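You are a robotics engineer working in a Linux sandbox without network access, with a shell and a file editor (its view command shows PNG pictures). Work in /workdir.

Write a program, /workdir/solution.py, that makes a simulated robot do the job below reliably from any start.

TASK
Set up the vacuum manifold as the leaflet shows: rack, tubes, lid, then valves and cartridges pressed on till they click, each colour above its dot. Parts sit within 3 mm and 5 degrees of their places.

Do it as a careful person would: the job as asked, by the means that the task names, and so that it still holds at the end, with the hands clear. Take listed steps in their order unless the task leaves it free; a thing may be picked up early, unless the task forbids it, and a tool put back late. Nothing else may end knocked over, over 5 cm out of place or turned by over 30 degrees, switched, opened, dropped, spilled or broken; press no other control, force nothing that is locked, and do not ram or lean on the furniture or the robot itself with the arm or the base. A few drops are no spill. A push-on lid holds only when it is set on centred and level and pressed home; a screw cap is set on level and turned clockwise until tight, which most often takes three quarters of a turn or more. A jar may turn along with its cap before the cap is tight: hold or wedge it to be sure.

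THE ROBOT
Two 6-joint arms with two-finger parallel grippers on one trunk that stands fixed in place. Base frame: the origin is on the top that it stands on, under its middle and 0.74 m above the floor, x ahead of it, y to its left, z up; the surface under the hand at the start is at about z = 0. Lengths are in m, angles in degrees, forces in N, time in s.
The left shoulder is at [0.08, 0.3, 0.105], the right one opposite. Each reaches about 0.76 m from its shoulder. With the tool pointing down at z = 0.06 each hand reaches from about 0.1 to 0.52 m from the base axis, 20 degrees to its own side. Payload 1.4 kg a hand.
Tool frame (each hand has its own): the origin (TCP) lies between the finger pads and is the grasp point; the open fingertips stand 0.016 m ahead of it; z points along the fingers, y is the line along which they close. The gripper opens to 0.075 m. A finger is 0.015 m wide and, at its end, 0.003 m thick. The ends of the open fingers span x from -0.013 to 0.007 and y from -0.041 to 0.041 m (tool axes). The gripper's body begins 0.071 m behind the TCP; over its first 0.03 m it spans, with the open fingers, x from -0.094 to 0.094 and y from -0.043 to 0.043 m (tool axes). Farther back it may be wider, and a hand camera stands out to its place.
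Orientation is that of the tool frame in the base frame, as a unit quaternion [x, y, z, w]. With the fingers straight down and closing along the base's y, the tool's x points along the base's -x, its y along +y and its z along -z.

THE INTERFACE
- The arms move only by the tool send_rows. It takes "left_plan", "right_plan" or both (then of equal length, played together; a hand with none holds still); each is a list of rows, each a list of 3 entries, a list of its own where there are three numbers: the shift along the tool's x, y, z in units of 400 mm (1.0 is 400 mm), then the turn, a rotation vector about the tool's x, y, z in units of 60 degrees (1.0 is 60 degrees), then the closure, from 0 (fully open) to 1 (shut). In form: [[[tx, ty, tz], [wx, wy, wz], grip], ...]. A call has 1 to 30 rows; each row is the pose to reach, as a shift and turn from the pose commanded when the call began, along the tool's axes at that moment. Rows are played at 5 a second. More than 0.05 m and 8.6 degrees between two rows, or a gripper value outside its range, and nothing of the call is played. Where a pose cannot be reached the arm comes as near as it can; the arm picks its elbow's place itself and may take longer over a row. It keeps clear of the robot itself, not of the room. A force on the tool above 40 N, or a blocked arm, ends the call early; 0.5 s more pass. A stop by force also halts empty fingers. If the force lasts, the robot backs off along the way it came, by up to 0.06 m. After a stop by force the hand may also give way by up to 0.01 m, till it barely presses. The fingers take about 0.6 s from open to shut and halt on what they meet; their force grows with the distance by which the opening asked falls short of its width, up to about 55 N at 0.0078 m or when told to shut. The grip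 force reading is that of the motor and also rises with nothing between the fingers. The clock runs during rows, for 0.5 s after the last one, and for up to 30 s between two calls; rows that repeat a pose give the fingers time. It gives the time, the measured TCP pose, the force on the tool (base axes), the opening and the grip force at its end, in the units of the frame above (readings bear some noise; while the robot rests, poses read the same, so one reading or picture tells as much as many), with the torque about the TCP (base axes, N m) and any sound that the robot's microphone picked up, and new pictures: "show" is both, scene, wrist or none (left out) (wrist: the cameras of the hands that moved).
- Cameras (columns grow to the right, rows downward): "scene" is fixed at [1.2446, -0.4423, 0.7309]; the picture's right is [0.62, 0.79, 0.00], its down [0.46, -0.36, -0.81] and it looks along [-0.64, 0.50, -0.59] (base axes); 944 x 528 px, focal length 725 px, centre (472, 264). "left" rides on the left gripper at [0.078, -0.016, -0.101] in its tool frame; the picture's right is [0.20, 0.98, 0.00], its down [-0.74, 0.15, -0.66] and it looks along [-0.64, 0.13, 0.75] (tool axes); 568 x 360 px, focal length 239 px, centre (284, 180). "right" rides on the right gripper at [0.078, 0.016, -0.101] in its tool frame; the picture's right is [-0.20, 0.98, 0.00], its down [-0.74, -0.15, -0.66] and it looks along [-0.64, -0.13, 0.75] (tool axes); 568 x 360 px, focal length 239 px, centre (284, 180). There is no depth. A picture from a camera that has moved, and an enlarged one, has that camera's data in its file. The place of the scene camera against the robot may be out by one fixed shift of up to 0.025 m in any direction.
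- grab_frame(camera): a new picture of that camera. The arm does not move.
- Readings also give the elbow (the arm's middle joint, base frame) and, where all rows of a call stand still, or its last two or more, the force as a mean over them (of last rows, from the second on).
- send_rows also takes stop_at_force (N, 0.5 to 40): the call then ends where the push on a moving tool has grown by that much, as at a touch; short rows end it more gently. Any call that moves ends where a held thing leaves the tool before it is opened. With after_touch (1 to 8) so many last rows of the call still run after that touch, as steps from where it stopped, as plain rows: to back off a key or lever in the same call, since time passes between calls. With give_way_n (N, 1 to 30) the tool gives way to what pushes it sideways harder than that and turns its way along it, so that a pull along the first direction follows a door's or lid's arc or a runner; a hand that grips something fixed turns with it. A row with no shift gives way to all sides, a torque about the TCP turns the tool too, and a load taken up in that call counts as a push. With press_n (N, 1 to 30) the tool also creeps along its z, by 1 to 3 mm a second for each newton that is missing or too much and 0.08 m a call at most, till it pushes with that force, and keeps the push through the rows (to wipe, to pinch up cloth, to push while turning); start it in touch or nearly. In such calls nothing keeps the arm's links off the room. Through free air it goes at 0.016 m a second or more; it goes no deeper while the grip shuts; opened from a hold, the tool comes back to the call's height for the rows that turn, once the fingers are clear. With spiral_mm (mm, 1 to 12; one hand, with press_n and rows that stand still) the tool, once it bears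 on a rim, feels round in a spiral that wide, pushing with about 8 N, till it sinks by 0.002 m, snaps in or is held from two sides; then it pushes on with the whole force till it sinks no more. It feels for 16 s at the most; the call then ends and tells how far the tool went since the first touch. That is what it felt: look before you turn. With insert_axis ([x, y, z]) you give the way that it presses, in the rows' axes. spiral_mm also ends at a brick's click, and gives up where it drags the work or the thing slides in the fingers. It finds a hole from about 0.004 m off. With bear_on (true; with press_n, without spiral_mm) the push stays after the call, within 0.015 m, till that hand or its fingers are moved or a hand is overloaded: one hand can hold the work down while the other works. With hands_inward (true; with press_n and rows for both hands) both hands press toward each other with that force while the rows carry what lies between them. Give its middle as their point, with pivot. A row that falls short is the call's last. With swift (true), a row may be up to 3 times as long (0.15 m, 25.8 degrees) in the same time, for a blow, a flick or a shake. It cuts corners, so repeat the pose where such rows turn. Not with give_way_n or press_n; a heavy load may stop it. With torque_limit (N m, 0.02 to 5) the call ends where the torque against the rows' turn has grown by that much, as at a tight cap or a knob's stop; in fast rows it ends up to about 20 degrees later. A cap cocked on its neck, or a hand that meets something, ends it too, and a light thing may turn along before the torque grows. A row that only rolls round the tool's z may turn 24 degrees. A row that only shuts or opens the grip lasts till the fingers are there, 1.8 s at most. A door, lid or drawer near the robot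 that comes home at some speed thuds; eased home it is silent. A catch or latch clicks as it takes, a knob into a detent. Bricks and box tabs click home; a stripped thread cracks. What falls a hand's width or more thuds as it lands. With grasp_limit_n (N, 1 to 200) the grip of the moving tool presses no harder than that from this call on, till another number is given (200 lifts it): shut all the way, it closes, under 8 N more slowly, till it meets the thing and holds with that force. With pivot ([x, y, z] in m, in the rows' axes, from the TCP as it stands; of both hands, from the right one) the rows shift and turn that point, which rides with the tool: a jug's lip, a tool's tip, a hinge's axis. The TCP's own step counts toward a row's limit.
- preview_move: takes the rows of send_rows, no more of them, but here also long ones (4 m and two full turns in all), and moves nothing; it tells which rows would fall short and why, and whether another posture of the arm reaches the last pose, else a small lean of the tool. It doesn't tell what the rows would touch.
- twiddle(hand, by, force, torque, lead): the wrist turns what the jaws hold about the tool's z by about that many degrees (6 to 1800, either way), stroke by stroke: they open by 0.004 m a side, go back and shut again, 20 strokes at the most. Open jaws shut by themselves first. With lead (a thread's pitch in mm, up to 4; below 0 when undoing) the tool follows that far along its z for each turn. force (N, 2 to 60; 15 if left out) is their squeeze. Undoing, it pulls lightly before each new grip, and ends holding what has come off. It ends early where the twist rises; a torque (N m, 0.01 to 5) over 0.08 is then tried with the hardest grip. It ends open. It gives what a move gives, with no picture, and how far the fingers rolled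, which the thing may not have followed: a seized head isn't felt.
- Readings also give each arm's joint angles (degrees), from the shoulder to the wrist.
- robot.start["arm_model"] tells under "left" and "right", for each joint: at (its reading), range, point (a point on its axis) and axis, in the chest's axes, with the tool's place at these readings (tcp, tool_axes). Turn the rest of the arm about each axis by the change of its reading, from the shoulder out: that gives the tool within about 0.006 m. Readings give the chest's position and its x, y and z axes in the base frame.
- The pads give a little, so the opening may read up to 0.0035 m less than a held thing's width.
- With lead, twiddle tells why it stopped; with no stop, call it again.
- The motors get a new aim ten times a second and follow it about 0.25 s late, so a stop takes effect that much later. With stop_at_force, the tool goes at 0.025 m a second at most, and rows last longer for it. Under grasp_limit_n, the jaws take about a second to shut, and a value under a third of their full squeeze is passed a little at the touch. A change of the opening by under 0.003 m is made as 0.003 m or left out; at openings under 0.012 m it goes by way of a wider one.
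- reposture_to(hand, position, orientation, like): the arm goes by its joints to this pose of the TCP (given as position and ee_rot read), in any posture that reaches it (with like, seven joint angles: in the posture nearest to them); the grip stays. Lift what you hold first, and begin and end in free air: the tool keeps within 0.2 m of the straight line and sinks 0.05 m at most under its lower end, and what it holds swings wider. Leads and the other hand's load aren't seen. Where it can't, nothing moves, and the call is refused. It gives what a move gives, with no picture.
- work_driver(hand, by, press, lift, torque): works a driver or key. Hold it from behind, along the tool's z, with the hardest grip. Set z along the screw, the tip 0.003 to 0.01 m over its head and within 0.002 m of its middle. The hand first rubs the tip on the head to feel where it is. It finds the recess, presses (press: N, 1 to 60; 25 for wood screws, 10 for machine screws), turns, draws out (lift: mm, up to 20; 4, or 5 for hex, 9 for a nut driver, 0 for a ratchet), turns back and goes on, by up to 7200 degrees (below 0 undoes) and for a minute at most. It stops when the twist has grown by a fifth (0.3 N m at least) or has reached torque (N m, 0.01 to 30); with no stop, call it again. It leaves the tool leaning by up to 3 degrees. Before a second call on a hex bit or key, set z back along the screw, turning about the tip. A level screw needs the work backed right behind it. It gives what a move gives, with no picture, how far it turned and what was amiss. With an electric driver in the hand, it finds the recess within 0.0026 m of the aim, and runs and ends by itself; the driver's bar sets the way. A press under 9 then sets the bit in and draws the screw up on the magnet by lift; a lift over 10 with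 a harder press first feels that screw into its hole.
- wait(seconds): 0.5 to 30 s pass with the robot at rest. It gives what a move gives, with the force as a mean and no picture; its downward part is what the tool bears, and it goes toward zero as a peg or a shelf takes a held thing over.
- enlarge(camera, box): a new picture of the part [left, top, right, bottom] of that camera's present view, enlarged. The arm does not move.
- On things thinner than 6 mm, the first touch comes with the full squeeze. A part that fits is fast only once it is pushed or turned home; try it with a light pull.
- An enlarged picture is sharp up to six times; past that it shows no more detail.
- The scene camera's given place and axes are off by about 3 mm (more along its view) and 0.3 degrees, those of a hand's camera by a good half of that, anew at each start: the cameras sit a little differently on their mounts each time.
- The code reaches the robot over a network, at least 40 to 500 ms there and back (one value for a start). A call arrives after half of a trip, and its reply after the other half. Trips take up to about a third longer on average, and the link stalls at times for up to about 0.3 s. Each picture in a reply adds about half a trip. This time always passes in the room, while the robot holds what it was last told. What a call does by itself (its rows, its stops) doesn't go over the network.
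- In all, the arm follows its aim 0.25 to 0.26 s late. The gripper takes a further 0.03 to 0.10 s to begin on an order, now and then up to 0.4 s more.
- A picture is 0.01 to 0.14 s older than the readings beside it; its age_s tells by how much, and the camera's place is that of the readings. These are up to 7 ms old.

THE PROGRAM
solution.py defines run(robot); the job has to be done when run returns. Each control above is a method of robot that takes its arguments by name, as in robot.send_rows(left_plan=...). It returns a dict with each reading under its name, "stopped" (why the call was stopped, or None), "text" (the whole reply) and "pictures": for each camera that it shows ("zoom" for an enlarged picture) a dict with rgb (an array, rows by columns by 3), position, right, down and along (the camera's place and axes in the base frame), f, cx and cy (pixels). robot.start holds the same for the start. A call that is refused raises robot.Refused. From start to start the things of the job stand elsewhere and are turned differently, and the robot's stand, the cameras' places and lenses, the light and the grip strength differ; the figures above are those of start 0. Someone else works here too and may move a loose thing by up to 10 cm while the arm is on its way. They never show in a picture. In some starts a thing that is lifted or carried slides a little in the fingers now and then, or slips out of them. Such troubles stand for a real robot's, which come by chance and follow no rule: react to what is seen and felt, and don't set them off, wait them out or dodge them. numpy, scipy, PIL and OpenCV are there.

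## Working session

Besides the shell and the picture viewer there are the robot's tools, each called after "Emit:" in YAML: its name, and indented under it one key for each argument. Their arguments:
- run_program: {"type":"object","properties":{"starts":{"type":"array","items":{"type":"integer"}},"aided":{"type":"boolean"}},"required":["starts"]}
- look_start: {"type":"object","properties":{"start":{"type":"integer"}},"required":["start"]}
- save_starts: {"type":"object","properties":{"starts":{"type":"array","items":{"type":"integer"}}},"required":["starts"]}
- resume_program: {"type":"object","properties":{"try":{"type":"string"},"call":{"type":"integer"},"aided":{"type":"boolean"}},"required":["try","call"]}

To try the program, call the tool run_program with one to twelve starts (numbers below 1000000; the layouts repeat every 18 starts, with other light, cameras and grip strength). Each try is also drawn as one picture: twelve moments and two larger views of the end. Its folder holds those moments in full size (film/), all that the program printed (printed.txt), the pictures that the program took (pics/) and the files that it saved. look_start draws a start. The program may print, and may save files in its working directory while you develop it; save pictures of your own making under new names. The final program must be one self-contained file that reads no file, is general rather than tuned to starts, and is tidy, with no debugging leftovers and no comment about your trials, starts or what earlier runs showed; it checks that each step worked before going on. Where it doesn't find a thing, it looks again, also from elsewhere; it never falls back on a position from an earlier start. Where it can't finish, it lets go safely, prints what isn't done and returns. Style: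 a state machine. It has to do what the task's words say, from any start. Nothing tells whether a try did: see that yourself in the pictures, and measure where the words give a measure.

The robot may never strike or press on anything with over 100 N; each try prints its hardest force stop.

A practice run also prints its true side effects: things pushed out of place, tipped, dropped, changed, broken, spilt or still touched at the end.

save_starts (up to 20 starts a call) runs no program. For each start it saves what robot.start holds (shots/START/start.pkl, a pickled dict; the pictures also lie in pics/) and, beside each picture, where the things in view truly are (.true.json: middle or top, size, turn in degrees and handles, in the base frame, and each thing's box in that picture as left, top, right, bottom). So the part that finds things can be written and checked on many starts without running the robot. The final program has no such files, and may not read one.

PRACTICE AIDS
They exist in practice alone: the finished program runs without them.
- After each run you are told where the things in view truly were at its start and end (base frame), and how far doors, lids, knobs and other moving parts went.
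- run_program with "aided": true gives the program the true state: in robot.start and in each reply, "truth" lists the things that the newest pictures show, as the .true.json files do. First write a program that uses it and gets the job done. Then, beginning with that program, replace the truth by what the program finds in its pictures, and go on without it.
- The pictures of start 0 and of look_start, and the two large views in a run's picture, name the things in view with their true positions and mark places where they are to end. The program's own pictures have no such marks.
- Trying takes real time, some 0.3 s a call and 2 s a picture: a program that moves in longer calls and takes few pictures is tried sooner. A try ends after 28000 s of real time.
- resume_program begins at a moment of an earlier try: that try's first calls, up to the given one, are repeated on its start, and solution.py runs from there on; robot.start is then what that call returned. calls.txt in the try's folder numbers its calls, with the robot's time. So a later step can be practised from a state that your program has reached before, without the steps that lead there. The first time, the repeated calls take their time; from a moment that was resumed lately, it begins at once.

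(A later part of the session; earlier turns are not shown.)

```bash
cd /workdir; cat src/60_plan.py
```

```text
# ---------------------------------------------------------------------------------------------
# Free space and paths
# ---------------------------------------------------------------------------------------------

def probe(solids, spacings_mm, margin_mm=None):
    """Points on solids, each with the distance that it has to keep; by default that grows from the fingertip."""
    points = np.vstack([skin_points([solid], spacing * MM) for solid, spacing in zip(solids, spacings_mm)])
    margins = np.full(len(points), margin_mm * MM) if margin_mm else 0.8 * MM + 0.035 * norm(points - 18 * MM * UP)
    return points.astype(np.float32), margins.astype(np.float32)


FINGER_PROBES = {side: probe(solids, (5, 11, 14)) for side, solids in FINGER_SHAPES.items()}
HAND_PROBES = {hand: probe(solids, (17, 19, 11)) for hand, solids in HAND_SHAPES.items()}
CAMERA_PROBE = probe(CAMERA_SHAPE, (12,), 5)
LINK_PROBES = {k: probe(LINK_SHAPES[k], itertools.repeat(32), 10) for k in (2, 3)}
GRAZE = -2 * MM
ROOMY = 16 * MM


def joint_margin(joints):
    """Distance to the nearest end of a joint's range, or to a stretched elbow; negative out of reach."""
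    to_ends = np.minimum(joints - JOINT_LOW, JOINT_HIGH - joints).min(-1)
    return np.nan_to_num(np.minimum(to_ends, 0.4 * (joints[..., 2] - STRETCHED)), nan=-1.0)


class Room:
    """Distances to a set of shapes: coarse ones from a lattice, and exact ones where it matters.
    With some leeway, the tapering ends of the fingers may brush against the shapes."""

    CELL, FAR = 10 * MM, 50 * MM
    LOW, HIGH = np.array([-0.35, -0.8, -0.05]), np.array([1.1, 0.8, 0.75])

    def __init__(self, world, shapes, leeway=0.0):
        self.world, self.leeway = world, leeway
        self.shapes = shapes + [world.arm_shapes(hand)[0] for hand in SIDES]
        axes = [np.arange(low, high, self.CELL) for low, high in zip(self.LOW, self.HIGH)]
        self.field = np.tile(np.minimum(axes[2], self.FAR).astype(np.float32), (len(axes[0]), len(axes[1]), 1))
        for _, pose, solids in self.shapes:
            for solid in (solid for solid in solids if solid.hard):
                corners = carry(pose, solid.corners)
                ends = zip(corners.min(0) - self.FAR, corners.max(0) + self.FAR)
                window = tuple(slice(*np.searchsorted(axis, end)) for axis, end in zip(axes, ends))
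                points = np.stack(grid(*[axis[part] for axis, part in zip(axes, window)]), -1)
                block = self.field[window]
                np.minimum(block, solid.distance(carry(inverse(pose), points)).reshape(block.shape), out=block)

    def least_gap(self, probes, enough):
        """For each pose of the probes, each given as (poses, points, margins): the least room to spare."""
        least, slack = np.full(len(probes[0][0]), enough), 0.87 * self.CELL
        for poses, points, margins in probes:
            alive = np.flatnonzero(least > 3 * GRAZE)
            for part in np.array_split(alive, len(alive) * len(points) // 200000 + 1):
                placed = carry(poses[part].astype(np.float32), points)
                cells = (placed / self.CELL + np.float32(0.5 - self.LOW / self.CELL)).astype(np.int32)
                cells = np.ravel_multi_index(np.moveaxis(cells, -1, 0), self.field.shape, "clip")
                gaps = self.field.flat[cells] - margins
                bound = least[part] = np.minimum(least[part], gaps.min(1) + slack)
                row, column = np.nonzero((gaps - slack < bound[:, None]) & (bound[:, None] > 3 * GRAZE))
                if len(row):
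                    exact = distances(self.shapes, placed[row, column], enough + margins.max())
                    np.minimum.at(least, part[row], exact - margins[column])
        return least

    def clearance(self, hand, joints, opening, enough, held=None):
        """The room that an arm has to spare at each of some postures; exact up to `enough`."""
        links = self.world.arms[hand].links(joints)
        tool = links[-1] @ self.world.hands[hand].local
        probes = [(tool @ self.world.cameras[hand].local, *CAMERA_PROBE), (tool, *HAND_PROBES[hand])]
        for side, (points, margins) in FINGER_PROBES.items():
            brushing = np.minimum(self.leeway, np.abs(points[:, 1]) / 2)
            probes.append((tool @ shift(y=side * opening / 2), points, margins - brushing))
        probes += [(links[k], *points) for k, points in LINK_PROBES.items()]
        if held:
            probes.append((tool @ held.local, held.skin, 0.03 * norm(carry(held.local, held.skin))))
        return self.least_gap(probes, enough)


def travel(first, second):
    """About how far an arm's parts move between postures."""
    return norm((second - first) * (0.5, 0.5, 0.4, 0.25, 0.2, 0.12))


def find_path(world, hand, goal, random):
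    """Postures that lead from the present one to a goal, straight in the joints; None if there are none."""
    held, opening = world.held_by(hand), world.openings[hand]
    room = Room(world, world.obstacles(held) + world.arm_shapes(other(hand)))
    ends = np.array([world.arms[hand].joints(), goal])
    at_ends = room.clearance(hand, ends, opening, ROOMY, held)

    def free(joints):
        needed = (at_ends + 0.1 * travel(ends, joints[:, None])).min(1)
        return room.clearance(hand, joints, opening, ROOMY, held) > np.minimum(needed, ROOMY) - 1.5 * MM

    def passable(first, second):
        return free(np.linspace(first, second, int(travel(first, second) / (8 * MM)) + 2)).all()

    if passable(*ends):
        return [goal]
    tools = world.tool_at(hand, ends)
    back, up = grid((0, 0.05, 0.12), (0.02, 0.06, 0.12, 0.2))
    offsets = up[:, None, None] * UP - back[:, None, None] * unit((tools[:, :3, 3] - SHOULDER[hand]) * (1, 1, 0))
    raised = world.joints_for(hand, shift(*np.moveaxis(offsets, -1, 0)) @ tools).reshape(-1, 6)
    drawn = ends[0] + random.integers(3, size=(90, 1)) / 2 * (ends[1] - ends[0])
    detours = random.normal((0, -20, 0, -5, 0, 0), (15, 15, 20, 25, 20, 20), drawn.shape) * DEG
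    vias = np.vstack([raised, drawn + detours * random.uniform(0.2, 1.3, (90, 1))])
    vias = vias[joint_margin(vias) > 3 * DEG]
    nodes = np.vstack([ends, vias[free(vias)]])
    lengths, checked = travel(nodes[:, None], nodes) + 0.08, set()
    while len(checked) < 400:
        before = dijkstra(lengths, indices=1, return_predecessors=True)[1]
        if before[0] < 0:
            break
        route = [0]
        while route[-1] != 1:
            route.append(before[route[-1]])
        for leg in itertools.pairwise(route):
            if leg not in checked and not passable(*nodes[list(leg)]):
                lengths[leg] = lengths[leg[::-1]] = np.inf
            checked.add(leg)
        if np.isfinite(lengths[route[:-1], route[1:]]).all():
            return list(nodes[route[1:]])
    return None


# ---------------------------------------------------------------------------------------------
# Grasps
# ---------------------------------------------------------------------------------------------

STIFFNESS = np.array([80.0, 80.0, 80.0, 10.0, 10.0, 10.0])
PUSH_FITS = ("valve", "cartridge")
FULL_PUSH = 26.0
ENTRY = {"rack": 126 * MM, "tube": 120 * MM, "lid": 42 * MM, "valve": 22 * MM, "cartridge": 22 * MM}
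LIFT = 52 * MM
STAND_OFF = 45 * MM
REGRASP_COST = 2.0
FORK = 6 * MM

Grips = collections.namedtuple("Grips", "tools widths costs")
Stance = collections.namedtuple("Stance", "hand pose tool width opening way lift cost stroke")


def risk(clearance):
    return 2 * np.exp(-np.maximum(clearance, 2 * GRAZE) / (1.5 * MM))


def untwisted(thing, pose):
    """The pose with a round part's turn about its own axis, which means nothing, set by a rule."""
    if not thing.colour:
        return pose
    heading, lean = np.arctan2(pose[1, 2], pose[0, 2]), lean_of(pose)
    spin = -heading * np.sign(np.cos(lean)) if np.sin(lean) < 0.5 else 0.0
    return flat(*pose[:3, 3], heading) @ turn(1, lean) @ turn(2, spin)


def spins_of(thing, pose):
    """The turns about its own axis that leave a thing as it is."""
    if not thing.colour:
        return np.array([0.0, np.pi])[:2 if thing.kind == "rack" else 1]
    if np.sin(lean_of(pose)) < 0.5:
        return np.arange(0, 360, 10) * DEG
    return np.add.outer((0, 180), (0, -6, 6, -11, 11, -17, 17, -25, 25)).ravel() * DEG


def grips_on(world, hand, thing):
    """Poses of the tool in a thing's frame at which the pads, and nothing else, touch it."""
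    slants = (0, 20, 35, 42, 48, 54, 60, 67, 75, 82, 90)
    if thing.colour:
        slants += (105, 120, 135, 160, 180, -20, -40, -60, -90, -120)
    spots = {  # heading, place along the heading, height, width, cost
        "rack": [(0, 0, 84, 12, 0), (0, 0, 91, 12, 0), (90, 0, 84, 16, 0.2), (90, 0, 91, 16, 0.2)],
        "lid": [(heading, x, 46.5, 28, -x / 50) for heading in (0, 180) for x in (0, -20, -40)],
        "tube": [(0, 0, 93, 16, 0), (0, 0, 84, 16, 0), (0, 0, 55, 16, 0.5)],
        "valve": [(0, 0, 20, 16, 0), (0, 0, 24, 16, 0.2), (0, 0, 1.2, 4.4, 2)],
        "cartridge": [(0, 0, 26, 15.5, 0), (0, 0, 42, 15.5, 0.1), (0, 0, 56, 15.5, 0.3), (0, 0, 1.2, 4.4, 1)],
    }[thing.kind]
    spot, slant, depth = grid(np.arange(len(spots)), slants, (5, 11, 13))
    heading, along, height, width, cost = np.array(spots)[spot].T
    tools = (turn(2, heading * DEG) @ shift(along * MM, 0, height * MM) @ turn(1, np.pi - slant * DEG)
             @ shift(2 * MM, 0, -depth * MM))
    aloft = shift(z=1.0)
    shape, placed = [(thing, aloft, thing.solids)], aloft @ tools
    fits = distances(shape, carry(placed @ shift(y=(width / 2 + 2) * MM), FINGER_PROBES[1][0])).min(1) > 1.2 * MM
    fits &= distances(shape, carry(placed, HAND_PROBES[hand][0])).min(1) > 6 * MM
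    fits &= distances(shape, carry(placed @ world.cameras[hand].local, CAMERA_PROBE[0])).min(1) > 8 * MM
    return Grips(tools[fits], width[fits] * MM, (cost + np.interp(depth, (5, 11, 13), (0, 0.2, 0.6)))[fits])


class Stances:
    """The ways in which a hand can hold a thing at some poses, come and go; each with a cost."""

    def __init__(self, room, hand, poses, spins, grips, lifts, spare, push=0.0, gaps_mm=(9, 5.5, 3)):
        self.room, self.hand, self.poses, self.grips, self.spare = room, hand, poses, grips, spare
        pose, grip, spin = grid(np.arange(len(poses)), np.arange(len(grips.tools)), spins)
        tool = poses[pose] @ turn(2, spin) @ grips.tools[grip]
        joints, lift = room.world.joints_for(hand, tool), np.broadcast_to(lifts, len(poses))[pose]
        margin = np.minimum(joint_margin(joints), joint_margin(room.world.joints_for(hand, shift(z=lift) @ tool)))
        awkwardness = np.exp(-margin / (10 * DEG)) + 2 * tool[:, 2, 1] ** 2 + 0.1 * norm(joints[:, 4:]) ** 2
        cost = grips.costs[grip] / 2 + awkwardness
        if push:
            give = force_torques(joint_twists(hand, joints), tool[:, :3, 3], -push * UP) / STIFFNESS
            margin, cost = np.minimum(margin, joint_margin(joints + give) + spare), cost + 2 * np.abs(give[:, 4])
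        self.columns = dict(pose=pose, grip=grip, spin=spin, tool=tool, joints=joints, lift=lift, cost=cost,
                            width=grips.widths[grip], stroke=np.zeros((len(cost), 3)))
        self.keep((margin > spare) & (tool[:, 2, 2] < 0.1))
        self.keep(self.gap_at(np.zeros(3), self["width"] + 4 * MM, 0.0) > GRAZE)
        self.keep(self.gap_at(self["lift"][:, None] / 2 * UP, self["width"] + 8 * MM, 0.0) > GRAZE)
        self.choose_openings(np.array(gaps_mm) * MM)
        self.choose_ways()

    def __getitem__(self, name):
        return self.columns[name]

    def keep(self, rows):
        self.columns = {name: column[rows] for name, column in self.columns.items()}

    def gap_at(self, offset, opening, enough, rows=slice(None)):
        """The room to spare with the tools shifted; very little where that is out of reach."""
        joints = self.room.world.joints_for(self.hand, shift(*offset.T) @ self["tool"][rows])
        gaps, reached = np.full(len(joints), -1.0), joint_margin(joints) > self.spare / 2
        gaps[reached] = self.room.clearance(self.hand, joints[reached], opening[reached], enough)
        return gaps

    def choose_openings(self, gaps):
        risks = np.array([risk(self.gap_at(4 * MM * UP, self["width"] + 2 * gap, 4 * MM)) + risk(gap) for gap in gaps])
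        self.columns.update(opening=self["width"] + 2 * gaps[risks.argmin(0)], cost=self["cost"] + risks.min(0))

    def choose_ways(self):
        """The open hand comes and goes from above or, where that is tight, more along its fingers."""
        way, least = np.zeros((len(self["cost"]), 3)), np.full(len(self["cost"]), -1.0)
        for share in (0.0, 0.5, 0.9):
            rows = np.flatnonzero(least < 2.9 * MM)
            offset = STAND_OFF * unit((1 - share) * UP - share * self["tool"][rows, :3, 2])
            opening = self["opening"][rows]
            gaps = np.min([self.gap_at(part * offset, opening, 3 * MM, rows) for part in (0.3, 0.65, 1)], 0)
            better = gaps > least[rows]
            way[rows[better]], least[rows[better]] = offset[better], gaps[better]
        self.columns.update(way=way, cost=self["cost"] + risk(least) - risk(3 * MM))
        self.keep(least > GRAZE)

    def add_strokes(self, room, strokes, costs):
        """Before it goes, the hand makes a stroke along each pose's x, through a room that lacks what it pushes."""
        self.room = room
        self.columns.update(stroke=(strokes[:, None] * self.poses[:, :3, 0])[self["pose"]],
                            cost=self["cost"] + costs[self["pose"]])
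        self.keep(np.argsort(self["cost"])[:600])
        offsets = [part * self["stroke"] for part in np.linspace(0, 1, 12)]
        offsets += [self["stroke"] + part * self["way"] for part in (0.5, 1)]
        gaps = np.min([self.gap_at(offset, self["opening"], 4 * MM) for offset in offsets], 0)
        self["cost"][:] += risk(gaps)
        self.keep(gaps > GRAZE)

    def least_by(self, name, extra=0.0):
        """The least cost for each pose or for each grip."""
        out = np.full(len(self.poses if name == "pose" else self.grips.tools), np.inf)
        np.minimum.at(out, self[name], self["cost"] + extra)
        return out

    def best(self, extra=0.0):
        """The cheapest stance, in a list that is empty if there is none."""
        costs, names = self["cost"] + extra, ("tool", "width", "opening", "way", "lift", "stroke")
        return [Stance(self.hand, self.poses[self["pose"][k]] @ turn(2, self["spin"][k]), cost=costs[k],
                       **{name: self[name][k] for name in names})
                for k in np.argsort(costs)[:1] if np.isfinite(costs[k])]


def cheapest(stances):
    return min(stances, key=lambda stance: stance.cost, default=None)


class Errand:
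    """How to get a thing to its seat.  Where no one grip serves at both ends, the thing is laid down
    on the bench between, and taken anew by either hand."""

    SPARE = 6 * DEG

    def __init__(self, world, thing, random):
        self.world, self.thing, self.random = world, thing, random
        self.grips = {hand: grips_on(world, hand, thing) for hand in SIDES}
        self.seating = {hand: self.at_seat(hand, self.grips[hand], self.SPARE).least_by("grip") for hand in SIDES}

    def at_seat(self, hand, grips, spare):
        """Stances at the seat.  What goes down into the tank may be let go a little above it, and the fingers
        need room to follow a push fit a little beyond it."""
        thing = self.thing
        holder, seat = seat_on(self.world, thing)
        seat = untwisted(thing, holder.pose() @ seat)
        beyond = 3.3 * spare / self.SPARE * (thing.kind in PUSH_FITS)
        drops = np.array([0, 6, 12, 20, 30, 42] if thing.kind in ("rack", "tube") else [-beyond]) * MM
        room = Room(self.world, self.world.obstacles(thing) + [(thing, seat, thing.solids)])
        stances = Stances(room, hand, shift(z=drops) @ seat, spins_of(thing, seat), grips, ENTRY[thing.kind] - drops,
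                          spare, FULL_PUSH * (thing.kind in PUSH_FITS))
        view_from_below = np.maximum(stances["tool"][:, 2, 2] + 0.5, 0) * (thing.kind in PUSH_FITS)
        stances["cost"][:] += 50 * (drops - drops[0])[stances["pose"]] + 1.2 * view_from_below
        return stances

    def resting_poses(self, room):
        """Free places on the bench.  The lid may also lie across the tank, where a hand can take it from low down."""
        thing, count = self.thing, 3000
        poses = flat(*self.random.uniform((0.1, -0.28), (0.6, 0.36), (count, 2)).T, 0.0,
                     self.random.uniform(-np.pi, np.pi, count))
        poses = poses @ turn(1, STEADY_LEANS[thing.kind][1] if thing.colour else 0.0)
        poses[:, 2, 3] -= carry(poses[0], thing.skin)[:, 2].min()
        outline = carry(poses, thing.corners)
        standing = room.field[:, :, np.searchsorted(np.arange(room.LOW[2], 1, room.CELL), 0.005):][..., :12] < 6 * MM
        open_bench = ndimage.distance_transform_edt(~standing.any(2), room.CELL)
        spots = carry(poses, thinned(thing.skin, 80))[..., :2]
        free = open_bench[tuple(np.moveaxis(np.rint((spots - room.LOW[:2]) / room.CELL).astype(int), -1, 0))].min(1)
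        around, from_edge, most = (45 * MM, 80 * MM, 150) if thing.colour else (22 * MM, 20 * MM, 400)
        poses = poses[(free > around) & (outline[..., 1].min(1) > WORK_AREA[0, 1] + from_edge)][:most]
        if thing.kind == "lid" and self.world.tank.known:
            x, way, yaw = grid((-0.03, 0.0, 0.03), (-1, 1), np.arange(70, 111, 10) * DEG)
            poses = np.concatenate([poses, self.world.tank.pose() @ flat(x, 0.0, TANK_RIM - LID_SEAT, way * yaw)])
        return poses

    def rests(self):
        """Resting poses, the cost from each of them to the seat, and that from each grip by way of them."""
        room = Room(self.world, self.world.obstacles(self.thing))
        poses = self.resting_poses(room)
        stances = {hand: self.at_rest(room, hand, poses, self.grips[hand], self.SPARE) for hand in SIDES}
        fall_risk = 12 * poses[:, 2, 3] + 5 * np.maximum(WORK_AREA[0, 1] + 0.2 - poses[:, 1, 3], 0)
        onward = self.seating
        for _ in range(3):
            values = np.min([s.least_by("pose", onward[hand][s["grip"]]) for hand, s in stances.items()], 0)
            values += REGRASP_COST + fall_risk
            onward = {hand: np.minimum(self.seating[hand], s.least_by("grip", values[s["pose"]]))
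                      for hand, s in stances.items()}
        return poses, values, onward

    def at_rest(self, room, hand, poses, grips, spare):
        spins = (0.0,) if self.thing.kind == "lid" else (0.0, np.pi)
        return Stances(room, hand, poses, spins, grips, LIFT / 2, spare, gaps_mm=(9,))

    def pick_up(self, shuffle=0.0, leeway=0.0):
        """The stance for taking the thing where it is, or None.  With `shuffle`, another than the best may come;
        with `leeway`, the fingers may brush against what is around, and close a little off centre."""
        thing, pose = self.thing, untwisted(self.thing, self.thing.pose())
        room, lowest = Room(self.world, self.world.obstacles(), leeway), carry(pose, thing.skin)[:, 2].min()
        lift = max(TANK_RIM + 12 * MM - lowest, LIFT / 2) if over_tank(self.world.tank, thing.middle()) else LIFT
        poses = pose @ shift(y=np.array([0, -1.4, 1.4] if leeway else [0]) * MM)
        stances = [Stances(room, hand, poses, spins_of(thing, pose), self.grips[hand], lift, self.SPARE)
                   for hand in SIDES]

        def best(onward):
            return cheapest(stance for s in stances for stance in s.best(
                onward[s.hand][s["grip"]] + 0.5 * (s["pose"] > 0) + shuffle * self.random.random(len(s["grip"]))))

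        direct = best(self.seating)
        return direct if direct and direct.cost < REGRASP_COST + 1.2 else best(self.rests[2])

    def push_out(self, shuffle=0.0, leeway=0.0):
        """The stance for pushing the thing, with the fingers nearly shut, to where it is easy to take; or None."""
        thing, world, pose = self.thing, self.world, untwisted(self.thing, self.thing.pose())
        room, around = (Room(world, world.obstacles(without), leeway) for without in (None, thing))
        skin, strokes = carry(pose, thing.skin), np.arange(0, 0.25, 0.01)
        lines = flat(*thing.middle()[:2], skin[:, 2].min(), yaw_of(world.stand.pose()) + np.arange(0, 360, 15) * DEG)
        ends = lines[:, None] @ shift(strokes) @ inverse(lines)[:, None] @ pose
        gaps = distances(around.shapes, carry(ends, thing.skin) + 3 * MM * UP).min(-1)
        free = np.logical_and.accumulate((gaps > min(gaps[0, 0], 0) + GRAZE) & in_work_area(ends[..., :3, 3]), 1)
        stances = [self.at_rest(around, hand, ends[free], self.grips[hand], self.SPARE) for hand in SIDES]
        costs = np.full(free.shape, np.inf)
        costs[free] = np.min([s.least_by("pose", self.rests[2][s.hand][s["grip"]]) for s in stances], 0)
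        costs = np.maximum(costs[:, 2:], costs[:, :-2]) + 8 * strokes[2:] + REGRASP_COST
        seen = carry(inverse(lines), skin)
        rears = np.where(np.abs(seen[..., 1]) < 8 * MM, seen[..., 0], 0).min(1)
        line, back, side, up = grid(np.flatnonzero(np.isfinite(costs).any(1)), (0.011, 0.022),
                                    np.linspace(-0.007, 0.007, 5), (0.004, 0.011))
        starts = lines[line] @ shift(rears[line] - back, side, up)
        slant, roll = grid(np.array([-20, 0, 25, 45]) * DEG, np.array([0, -25, 25]) * DEG)
        forks = Grips(turn(1, np.pi - slant) @ turn(0, roll) @ shift(2 * MM, 0, -18 * MM), 0 * slant, 0 * slant)
        spins, lengths, found = np.arange(0, 360, 30) * DEG, strokes[2:][costs.argmin(1)][line] + back - 5 * MM, []
        for hand in SIDES:
            stances = Stances(room, hand, starts, spins, forks, LIFT, self.SPARE, gaps_mm=(FORK / 2 / MM,))
            stances.add_strokes(around, lengths, costs.min(1)[line] + 80 * (np.abs(side) + up))
            found += stances.best(shuffle * self.random.random(len(stances["cost"])))
        return cheapest(found)

    def first_move(self, failures, inspections):
        """The stance for taking the thing or, if that is risky or has failed, for pushing it out.
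        A stance may be the tighter the more often the thing has been inspected."""
        options = min(0.5 * failures, 2), min(inspections + 1, 6) // 2 * 1.5 * MM
        stance = self.pick_up(*options)
        if not stance or stance.cost + failures > 7:
            push = self.push_out(*options)
            stance = push if push and (not stance or push.cost < stance.cost + failures) else stance
        return stance if stance and stance.cost < 9 + 7 * inspections else None

    def put_down(self, hand, seat_open=True):
        """With the thing in a hand: the next stance or None, and whether that is at the seat."""
        thing, world = self.thing, self.world
        grip = Grips(inverse(thing.local)[None], np.array([world.openings[hand] + 1.5 * MM]), np.zeros(1))
        direct = cheapest(self.at_seat(hand, grip, self.SPARE / 2).best()) if seat_open else None
        if direct and direct.cost < REGRASP_COST + 1.2:
            return direct, True
        poses, values, _ = self.rests
        rise, rest = grid(np.array([0, 3, 8]) * MM, np.arange(len(poses)))
        room = Room(world, world.obstacles(thing))
        stances = self.at_rest(room, hand, shift(z=rise) @ poses[rest], grip, self.SPARE / 2)
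        aside = cheapest(stances.best((np.minimum(values, 50)[rest] + 300 * rise)[stances["pose"]]))
        return (direct, True) if direct and (not aside or direct.cost < aside.cost + 1) else (aside, False)
```

```bash
cd /workdir; cat src/20_shapes.py
```

```text
# ---------------------------------------------------------------------------------------------
# Solid models (dimensions in mm)
# ---------------------------------------------------------------------------------------------

COLOURS = ("red", "yellow", "green", "blue")
PAINTS = {  # colour of a face that looks up, in a picture balanced on the bench; opacity
    "unknown": ((110, 95, 60), 1), "bench": ((165, 185, 100), 1), "dark": ((54, 54, 39), 1),
    "grey": ((135, 131, 90), 1), "white": ((222, 204, 132), 1), "red": ((170, 42, 20), 1),
    "yellow": ((210, 174, 14), 1), "green": ((44, 120, 38), 1), "blue": ((44, 72, 98), 1),
    "hand": ((62, 56, 38), 1), "milky": ((188, 170, 100), 1), "paper": ((205, 188, 125), 1),
    "shade": ((80, 77, 50), 1), "glass": ((112, 125, 68), 0.45), "clear": ((215, 200, 130), 0.25)}
PAINT = {name: k for k, name in enumerate(PAINTS)}
PAINT_RGB = np.array([rgb for rgb, _ in PAINTS.values()], float)
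PAINT_OPACITY = np.array([opacity for _, opacity in PAINTS.values()], float)


class Hull:
    """A convex solid.  Its lines (start, end, radius) are the edges that pictures are matched on."""

    def __init__(self, corners, paint, lines=(), hard=True):
        self.corners = corners = np.array(corners, float) * MM
        hull = ConvexHull(corners)
        self.triangles = corners[hull.simplices]
        self.planes = self.faces = np.unique(hull.equations.round(7), axis=0)
        self.centre = (corners.min(0) + corners.max(0)) / 2
        self.reach = norm(corners - self.centre).max()
        self.paint, self.hard = PAINT[paint], hard
        self.lines = [(np.array(a) * MM, np.array(b) * MM, radius * MM) for a, b, radius in lines]
        self.circles = []

    def hit(self, origin, rays):
        """Distance along each ray to the solid (inf for a miss) and the normal there."""
        slope = rays @ self.faces[:, :3].T
        slope[np.abs(slope) < 1e-12] = 1e-12
        reach = -(self.faces[:, :3] @ origin + self.faces[:, 3]) / slope
        entries = np.where(slope < 0, reach, -np.inf)
        near, far = entries.max(1), np.where(slope > 0, reach, np.inf).min(1)
        return np.where((near < far) & (near > 0), near, np.inf), self.faces[entries.argmax(1), :3]

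    def distance(self, points):
        return (points @ self.planes[:, :3].T + self.planes[:, 3]).max(-1)

    def skin(self, spacing):
        points = []
        for triangle in self.triangles:
            count = int(norm(triangle - np.roll(triangle, 1, 0)).max() / spacing) + 1
            u, v = np.triu_indices(count + 1)
            points += list(np.column_stack([u, v - u, count - v]) @ triangle / count)
        touching = (np.abs(points @ self.planes[:, :3].T + self.planes[:, 3]) < 0.01 * MM).sum(1)
        return np.array(points)[np.argsort(-touching, kind="stable")]


class Box(Hull):
    def __init__(self, x, y, z, paint, bevel=0.0, traced=True, hard=True):
        spans = [(-s, s) if np.isscalar(s) else s for s in (x, y, z)]
        core = np.array(list(itertools.product(*[(a + bevel, b - bevel) for a, b in spans])))
        lines = [(core[i], core[i | bit], bevel) for i in range(8) for bit in (1, 2, 4) if not i & bit]
        super().__init__(list(itertools.product(*spans)), paint, lines if traced else (), hard)
        self.half = np.ptp(spans, axis=1) * MM / 2
        if bevel:
            normals = unit(np.array([n for n in itertools.product((-1.0, 0.0, 1.0), repeat=3) if n.count(0) == 1]))
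            offsets = ((core @ normals.T).max(0) + bevel) * MM
            self.faces = np.vstack([self.planes, np.column_stack([normals, -offsets])])

    def distance(self, points):
        beyond = np.abs(points - self.centre) - self.half
        return norm(np.maximum(beyond, 0)) + np.minimum(beyond.max(-1), 0)


class Rod:
    """A cylinder between two points."""

    def __init__(self, start, end, radius, paint, traced=True, hard=True):
        start, end = np.array(start, float) * MM, np.array(end, float) * MM
        self.centre, self.axis = (start + end) / 2, unit(end - start)
        self.half, self.radius = norm(end - start) / 2, radius * MM
        self.reach = np.hypot(self.half, self.radius)
        self.corners = np.vstack([point + np.sqrt(2) * self.radius * ring(self.axis, 4) for point in (start, end)])
        self.paint, self.hard = PAINT[paint], hard
        thick = self.half > 0.3 * MM
        self.lines = [(start, end, self.radius)] if traced and thick else []
        self.circles = [(point, self.axis, self.radius) for point in (end, start)[:1 + thick] if traced]

    def hit(self, origin, rays):
        origin = origin - self.centre
        height, climb = origin @ self.axis, rays @ self.axis
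        climb[np.abs(climb) < 1e-12] = 1e-12
        start, drift = origin - height * self.axis, rays - climb[:, None] * self.axis
        a, b = (drift ** 2).sum(1) + 1e-15, drift @ start
        square = b ** 2 - a * (start @ start - self.radius ** 2)
        root = np.sqrt(np.maximum(square, 0))
        cap, wall = (-np.sign(climb) * self.half - height) / climb, (-b - root) / a
        near = np.maximum(cap, wall)
        far = np.minimum((np.sign(climb) * self.half - height) / climb, (root - b) / a)
        normal = np.where((cap > wall)[:, None], -np.sign(climb)[:, None] * self.axis,
                          (start + wall[:, None] * drift) / self.radius)
        return np.where((square > 0) & (near < far) & (near > 0), near, np.inf), normal

    def distance(self, points):
        points = points - self.centre
        height = points @ self.axis
        radial = np.sqrt(np.maximum((points ** 2).sum(-1) - height ** 2, 0)) - self.radius
        axial = np.abs(height) - self.half
        return np.hypot(np.maximum(radial, 0), np.maximum(axial, 0)) + np.minimum(np.maximum(radial, axial), 0)

    def skin(self, spacing):
        heights = np.linspace(-self.half, self.half, int(2 * self.half / spacing) + 2)
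        around = self.radius * ring(self.axis, max(int(2 * np.pi * self.radius / spacing), 4))
        return np.vstack([self.centre + height * self.axis + around for height in np.roll(heights, 1)])


def skin_points(solids, spacing):
    """Points on the hard solids' surfaces, about so far apart; corners and edges come first."""
    points = np.vstack([solid.skin(spacing) for solid in solids if solid.hard])
    kept = np.ones(len(points), bool)
    for first, second in sorted(cKDTree(points).query_pairs(0.65 * spacing)):
        kept[second] &= not kept[first]
    return points[kept]


def post(x, y, low, high, radius, paint, **options):
    return Rod((x, y, low), (x, y, high), radius, paint, **options)


def disc(x, y, z, radius, paint, traced=True):
    return post(x, y, z, z + 0.05, radius, paint, traced=traced, hard=False)


PORT_X = {colour: (k - 1.5) * 44 * MM for k, colour in enumerate(COLOURS)}
SLOT_X = (np.arange(4) - 1.5) * 52 * MM
SLOT_Y = {"valve": -62 * MM, "cartridge": 0.0, "tube": 62 * MM}
RAIL_TOP = {"valve": 20 * MM, "cartridge": 36 * MM, "tube": 46 * MM}
BOARD_TOP = 8 * MM
TANK_FLOOR, TANK_RIM = 12 * MM, 124 * MM
RACK_FLOOR, RACK_DECK = 4 * MM, 60 * MM
LID_SEAT, LID_TOP = 25.5 * MM, 53 * MM
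TIP = 8 * MM
LENGTH = {"tube": 100 * MM, "valve": 29 * MM, "cartridge": 74 * MM}


def stand_shape(_):
    solids = [Box(110, 95, (0, 8), "dark", 2)]
    for kind, hole in (("valve", 3.5), ("cartridge", 8.5), ("tube", 8.9)):
        y, top = SLOT_Y[kind] / MM, RAIL_TOP[kind] / MM
        solids.append(Box(100, (y - 15, y + 15), (8, top - 0.05), "shade"))
        solids.append(Box(100, (y - 15, y + 15), (top - 0.05, top), "grey", traced=False, hard=False))
        solids += [disc(x / MM, y, top, hole, "dark", traced=kind != "tube") for x in SLOT_X]
    return solids


def board_shape(_):
    return [Box(115, 115, (0, 8), "dark", 2)]


def leaflet_shape(_):
    sheet = [(x, y + back, z) for x in (-208, 208) for y, z in ((0, 0), (155, 260)) for back in (0, 4)]
    prop = [(x, y, z) for x in (-208, 208) for y, z in ((10, 0), (180, 0), (180, 3), (12, 3))]
    return [Hull(sheet, "paper"), Hull(prop, "unknown")]


def tank_shape(_):
    solids = [Box(108, 52, (0, 12), "dark", 2.5),
              Box(96, (-46.3, -46), (17, 41), "white", traced=False, hard=False),
              Box(96, (-46, -45.8), (17, 41), "unknown", traced=False, hard=False),
              Rod((126, -8, 85), (126, 8, 85), 20, "hand"),
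              Rod((126, -8.05, 85), (126, -8, 85), 17.5, "white", traced=False, hard=False),
              Rod((102, 0, 52), (154, 0, 52), 7, "unknown", traced=False)]
    for side in (-1, 1):
        solids.append(Box(102, sorted((38 * side, 46 * side)), (12, 124), "glass", traced=False))
        solids.append(Box(sorted((94 * side, 102 * side)), 38, (12, 124), "glass", traced=False))
    return solids + [Rod((x / MM, -46.1, 29), (x / MM, -46.4, 29), 9, colour, traced=False, hard=False)
                     for colour, x in PORT_X.items()]


def rack_shape(_):
    solids = [Box(92.5, 36.5, (0, 4), "white", 1.5), Box(91, 18, (15, 20), "white"),
              Box(91, 18, (55, 60), "white"), Box(8, 6, (60, 98), "white", 2)]
    solids += [post(x, y, 4, 55, 3, "white") for x in (-84, 84) for y in (-12, 12)]
    return solids + [disc(x / MM, 0, z, 10.5, "unknown", traced=False) for x in PORT_X.values() for z in (20, 60)]


def lid_shape(_):
    solids = [Box(104, 48, (28, 36), "white", 2), Box(86, 14, (36, 53), "white"),
              Box(102, 46, (25.5, 28), "dark", traced=False)]
    solids += [post(x, y, 0, 28, 3.5, "unknown", traced=False) for x in (-89.5, 89.5) for y in (-33, 33)]
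    for colour, x in PORT_X.items():
        solids += [disc(x / MM, 0, 53, 12, colour), disc(x / MM, 0, 53.05, 5, "white")]
    return solids


def tube_shape(colour):
    return [post(0, 0, 74.5, 100, 8, colour), post(0, 0, 0, 74.5, 8, "clear", traced=False)]


def valve_shape(colour):
    return [post(0, 0, 8, 29, 8, colour), post(0, 0, 0, 8, 2.2, "white", traced=False)]


def cartridge_shape(colour):
    return [post(0, 0, 51.5, 72.5, 7.8, colour), post(0, 0, 72.5, 74, 10.7, colour),
            post(0, 0, 30, 51.5, 7.7, "milky"), post(0, 0, 12, 30, 7.7, "white"),
            post(0, 0, 0, 12, 2.2, "white", traced=False)]


SHAPES = {"stand": stand_shape, "leaflet": leaflet_shape, "board": board_shape, "tank": tank_shape,
          "rack": rack_shape, "lid": lid_shape, "tube": tube_shape, "valve": valve_shape,
          "cartridge": cartridge_shape}


def finger_shape(side):
    """A finger in the tool frame, with its pad in the plane y = 0."""
    def wedge(outline):
        return Hull([(x, side * y, z) for x, z, thick in outline for y in (0, thick)], "hand")
    return [wedge([(3.5, 18, 3), (-7, 18, 3), (6.5, -10, 9), (-33, -10, 9)]),
            wedge([(6.5, -10, 9), (-33, -10, 9), (6.5, -48, 23), (-68, -48, 23)]),
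            wedge([(6.5, -48, 23), (-68, -48, 23), (-92, -56, 23), (6.5, -72, 23), (-92, -72, 23)])]


def hand_shape(side):
    return [Box((-92, 5), 48, (-92, -64), "hand", traced=False),
            post(-44, 0, -200, -92, 31, "hand", traced=False),
            Rod((-20, 5 * side, -135), (86, 17 * side, -112), 7, "hand", traced=False)]


FINGER_SHAPES = {side: finger_shape(side) for side in (-1, 1)}
HAND_SHAPES = {hand: hand_shape(-side) for hand, side in SIDES.items()}
CAMERA_SHAPE = [Box(12, 12, (-24, -1), "hand", traced=False)]
LINK_SHAPES = [
    [post(0, 0, -105, 0, 45, "unknown", traced=False), Rod((20, -50, 0), (20, 50, 0), 42, "unknown", traced=False)],
    [post(0, 0, 0, 264, 42, "unknown", traced=False)],
    [Rod((0, -50, 0), (0, 50, 0), 42, "unknown", traced=False),
     Rod((-60, 0, 10), (-60, 0, 245), 38, "unknown", traced=False),
     Rod((0, 0, 0), (-60, 0, 40), 38, "unknown", traced=False),
     Rod((-60, -42, 245), (-60, 42, 245), 36, "unknown", traced=False)],
    [Rod((-100, 0, 74), (-30, 0, 74), 36, "unknown", traced=False),
     Rod((0, 0, 0), (-70, 0, 60), 38, "unknown", traced=False)]]
FIXTURE_SHAPE = [  # the mast, the arms' feet, the bench's upstand, the counter beside it and its instrument
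    post(0, 0, 0, 75, 52, "unknown", traced=False), post(0, 0, 75, 900, 25, "unknown", traced=False),
    Box((22, 98), (198, 402), (0, 22), "unknown", traced=False),
    Box((22, 98), (-402, -198), (0, 22), "unknown", traced=False),
    Box((-100, 1150), (420, 440), (0, 55), "unknown", traced=False),
    Box((-350, 440), (432, 800), (0, 138), "unknown", traced=False),
    Box((-350, 310), (535, 800), (138, 330), "unknown", traced=False)]
```

```bash
cd /workdir/tmp; cat tr.sh; echo; sh tr.sh 20_61 95 260 'send_rows|enlarge|grab|settle' | cut -c1-220 | head -120
```

```text
# usage: tr.sh 16_7 A B
d=/workdir/runs/$(printf %03d ${1%_*})_start${1#*_}
awk -F'[][ ]' -v a=$2 -v b=$3 '$2>=a&&$2<=b' $d/trace.txt | grep -vE "${4:-zzz}|\] (CHOOSE|VERIFY|RECOVER|SURVEY|ALIGN)" | sed 's/ [0-9]*s\]/]/; s/  */ /g; s/(the readings.*//; s/; the commanded.*//' | cut -c1-210

[95] look 0.4s left hand [-0.3 -0.9 0.2] inhand [-1.4 0. -0.8 -0. 0.8 0. ];
[100] look 0.5s left hand [ 0.5 -0.4 -1. ] inhand [-0.3 0. 0.3 0. 0.9 -0. ];
[100] INSERT off [ 0.5 0.5 60.8 0.3 0.9 -0. ] 
[105] RELEASE off [-1.5 -0.1 7.6 -0.1 0. 0. ] 
[111] look 1.5s left hand [ 0.8 0.2 -0.1] 
[111] REACH green tube 
[115] look 1.7s left hand [0.6 0.1 0.5] 
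[115] GRASP green tube@stand [280.8 81.9 58.1] l0.1 y167.8 left slant 48 at [-5.1 -0. 94.9] open 34 cost 0.6 q [-43. -25. 140. 17. 5. 5.] 
[119] CARRY w 15.1 
[121] STAGED DROP green tube row 6 of 16
[121] !! Setback: the left arm stopped (staged): the held thing left the tool
[121] SEARCH 
[129] look 5.4s left hand [-0.4 0.1 0.1] green tube@bench [335. 68.6 53.9] l89.9 y163.5;
[129] REACH green tube 
[135] look 2.8s right hand [0.2 0.1 0.4] 
[135] GRASP green tube@bench [335.1 68.7 53.9] l89.9 y163.8 right slant 90 at [-13. 0. 82.] open 34 cost 3.8 q [ 61. 29. 83. 58. -3. -103.] 
[140] CARRY w 14.8 
[146] look 2.4s right hand [ 1.1 -0.5 -0.4] inhand [ 0.5 -0. -0.4 0. 0.4 0. ]; LOST green cartridge;
[154] look 1.5s right hand [ 0.2 -0.4 1.2] inhand [ 0.3 0. -0.1 -0. 0. -0. ];
[158] INSERT off [ 9.6 -4.2 84.7 -1.8 -3.5 -0.1] 
[163] BACK_OUT off [13.3 1.2 69.5 -2.4 -5. -0.1] 
[164] CARRY w 14.8 
[166] STAGED DROP green tube row 3 of 7
[166] !! Setback: the right arm stopped (staged): the held thing left the tool
[166] SEARCH 
[177] look 5.0s right hand [-0. -0. 0.] green tube@bench [466.9 -1.6 44.7] l34.4 y-81.0; green cartridge@stand [229.5 19.6 44.5] l0.2 y-141.0;
[177] REACH green tube 
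[177] INSPECT 
[181] look 2.2s right hand [ 0.7 -0.8 -0.2] green tube@bench [501.2 -0.3 81.1] l89.9 y-139.6;
[181] REACH green tube 
[181] INSPECT 
[186] look 1.9s right hand [-0. -0.1 -0. ] 
[186] REACH yellow tube 
[193] look 1.6s right hand [-1.5 -0.4 -0.3] 
[193] GRASP yellow tube@stand [124.8 81.2 58.3] l0.2 y42.6 right slant 48 at [-5.1 -0. 94.9] open 34 cost 0.5 q [ 79. -6. 126. 12. -1. -0.] 
[199] CARRY w 15.0 
[204] look 1.0s right hand [ 0.3 1.3 -0.3] inhand [-1.5 -0. -1.4 0. 0.3 -0. ];
[209] look 1.0s right hand [ 0.7 -0.9 -0. ] inhand [-0.2 -0. 0. -0. 0.9 0. ];
[210] INSERT off [ 0.5 -0.5 62.6 0.1 0.7 -0. ] 
[213] RELEASE off [-0.7 -0.6 1.8 0.2 0.3 -0. ] 
[219] look 2.7s right hand [-1.6 1.8 -0.2] 
[219] REACH red tube 
[225] look 2.0s left hand [-0.1 -0.1 -0.5] 
[225] GRASP red tube@stand [229.5 81.6 58.6] l0.2 y-35.2 left slant 35 at [-4.5 0. 95.9] open 34 cost 0.8 q [-54. -22. 131. 36. -2. -3.] 
[229] CARRY w 15.1 
[234] look 3.4s left hand [-0.9 -1.3 0.5] inhand [-0.5 -0. -1.5 -0. 0.2 0. ];
[240] look 4.2s left hand [-0.1 -0.3 -0.3] inhand [-0.1 -0. 0.1 -0. 0.1 0. ];
[240] INSERT off [ 0.5 0. 62. 0.2 0.1 -0. ] 
[242] RELEASE off [ 0.1 -0.1 2.3 -0.1 -0.1 -0. ] 
[248] look 2.9s left hand [-1.2 0.5 -0.5] green valve@bench [180.3 -8.7 30.4] l179.3 y172.0;
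[248] REACH green tube 
[248] INSPECT 
[253] look 2.3s left hand [ 0. 0. -0.] 
[253] REACH green tube 
[257] look 2.6s right hand [-1. -1.2 0.3] 
[257] GRASP green tube@bench [502.9 0.4 81.4] l90.4 y-140.4 right slant -60 at [10.3 0. 63.2] open 22 cost 12.3 q [37. 41. 61. 48. 8. -8.] 
```

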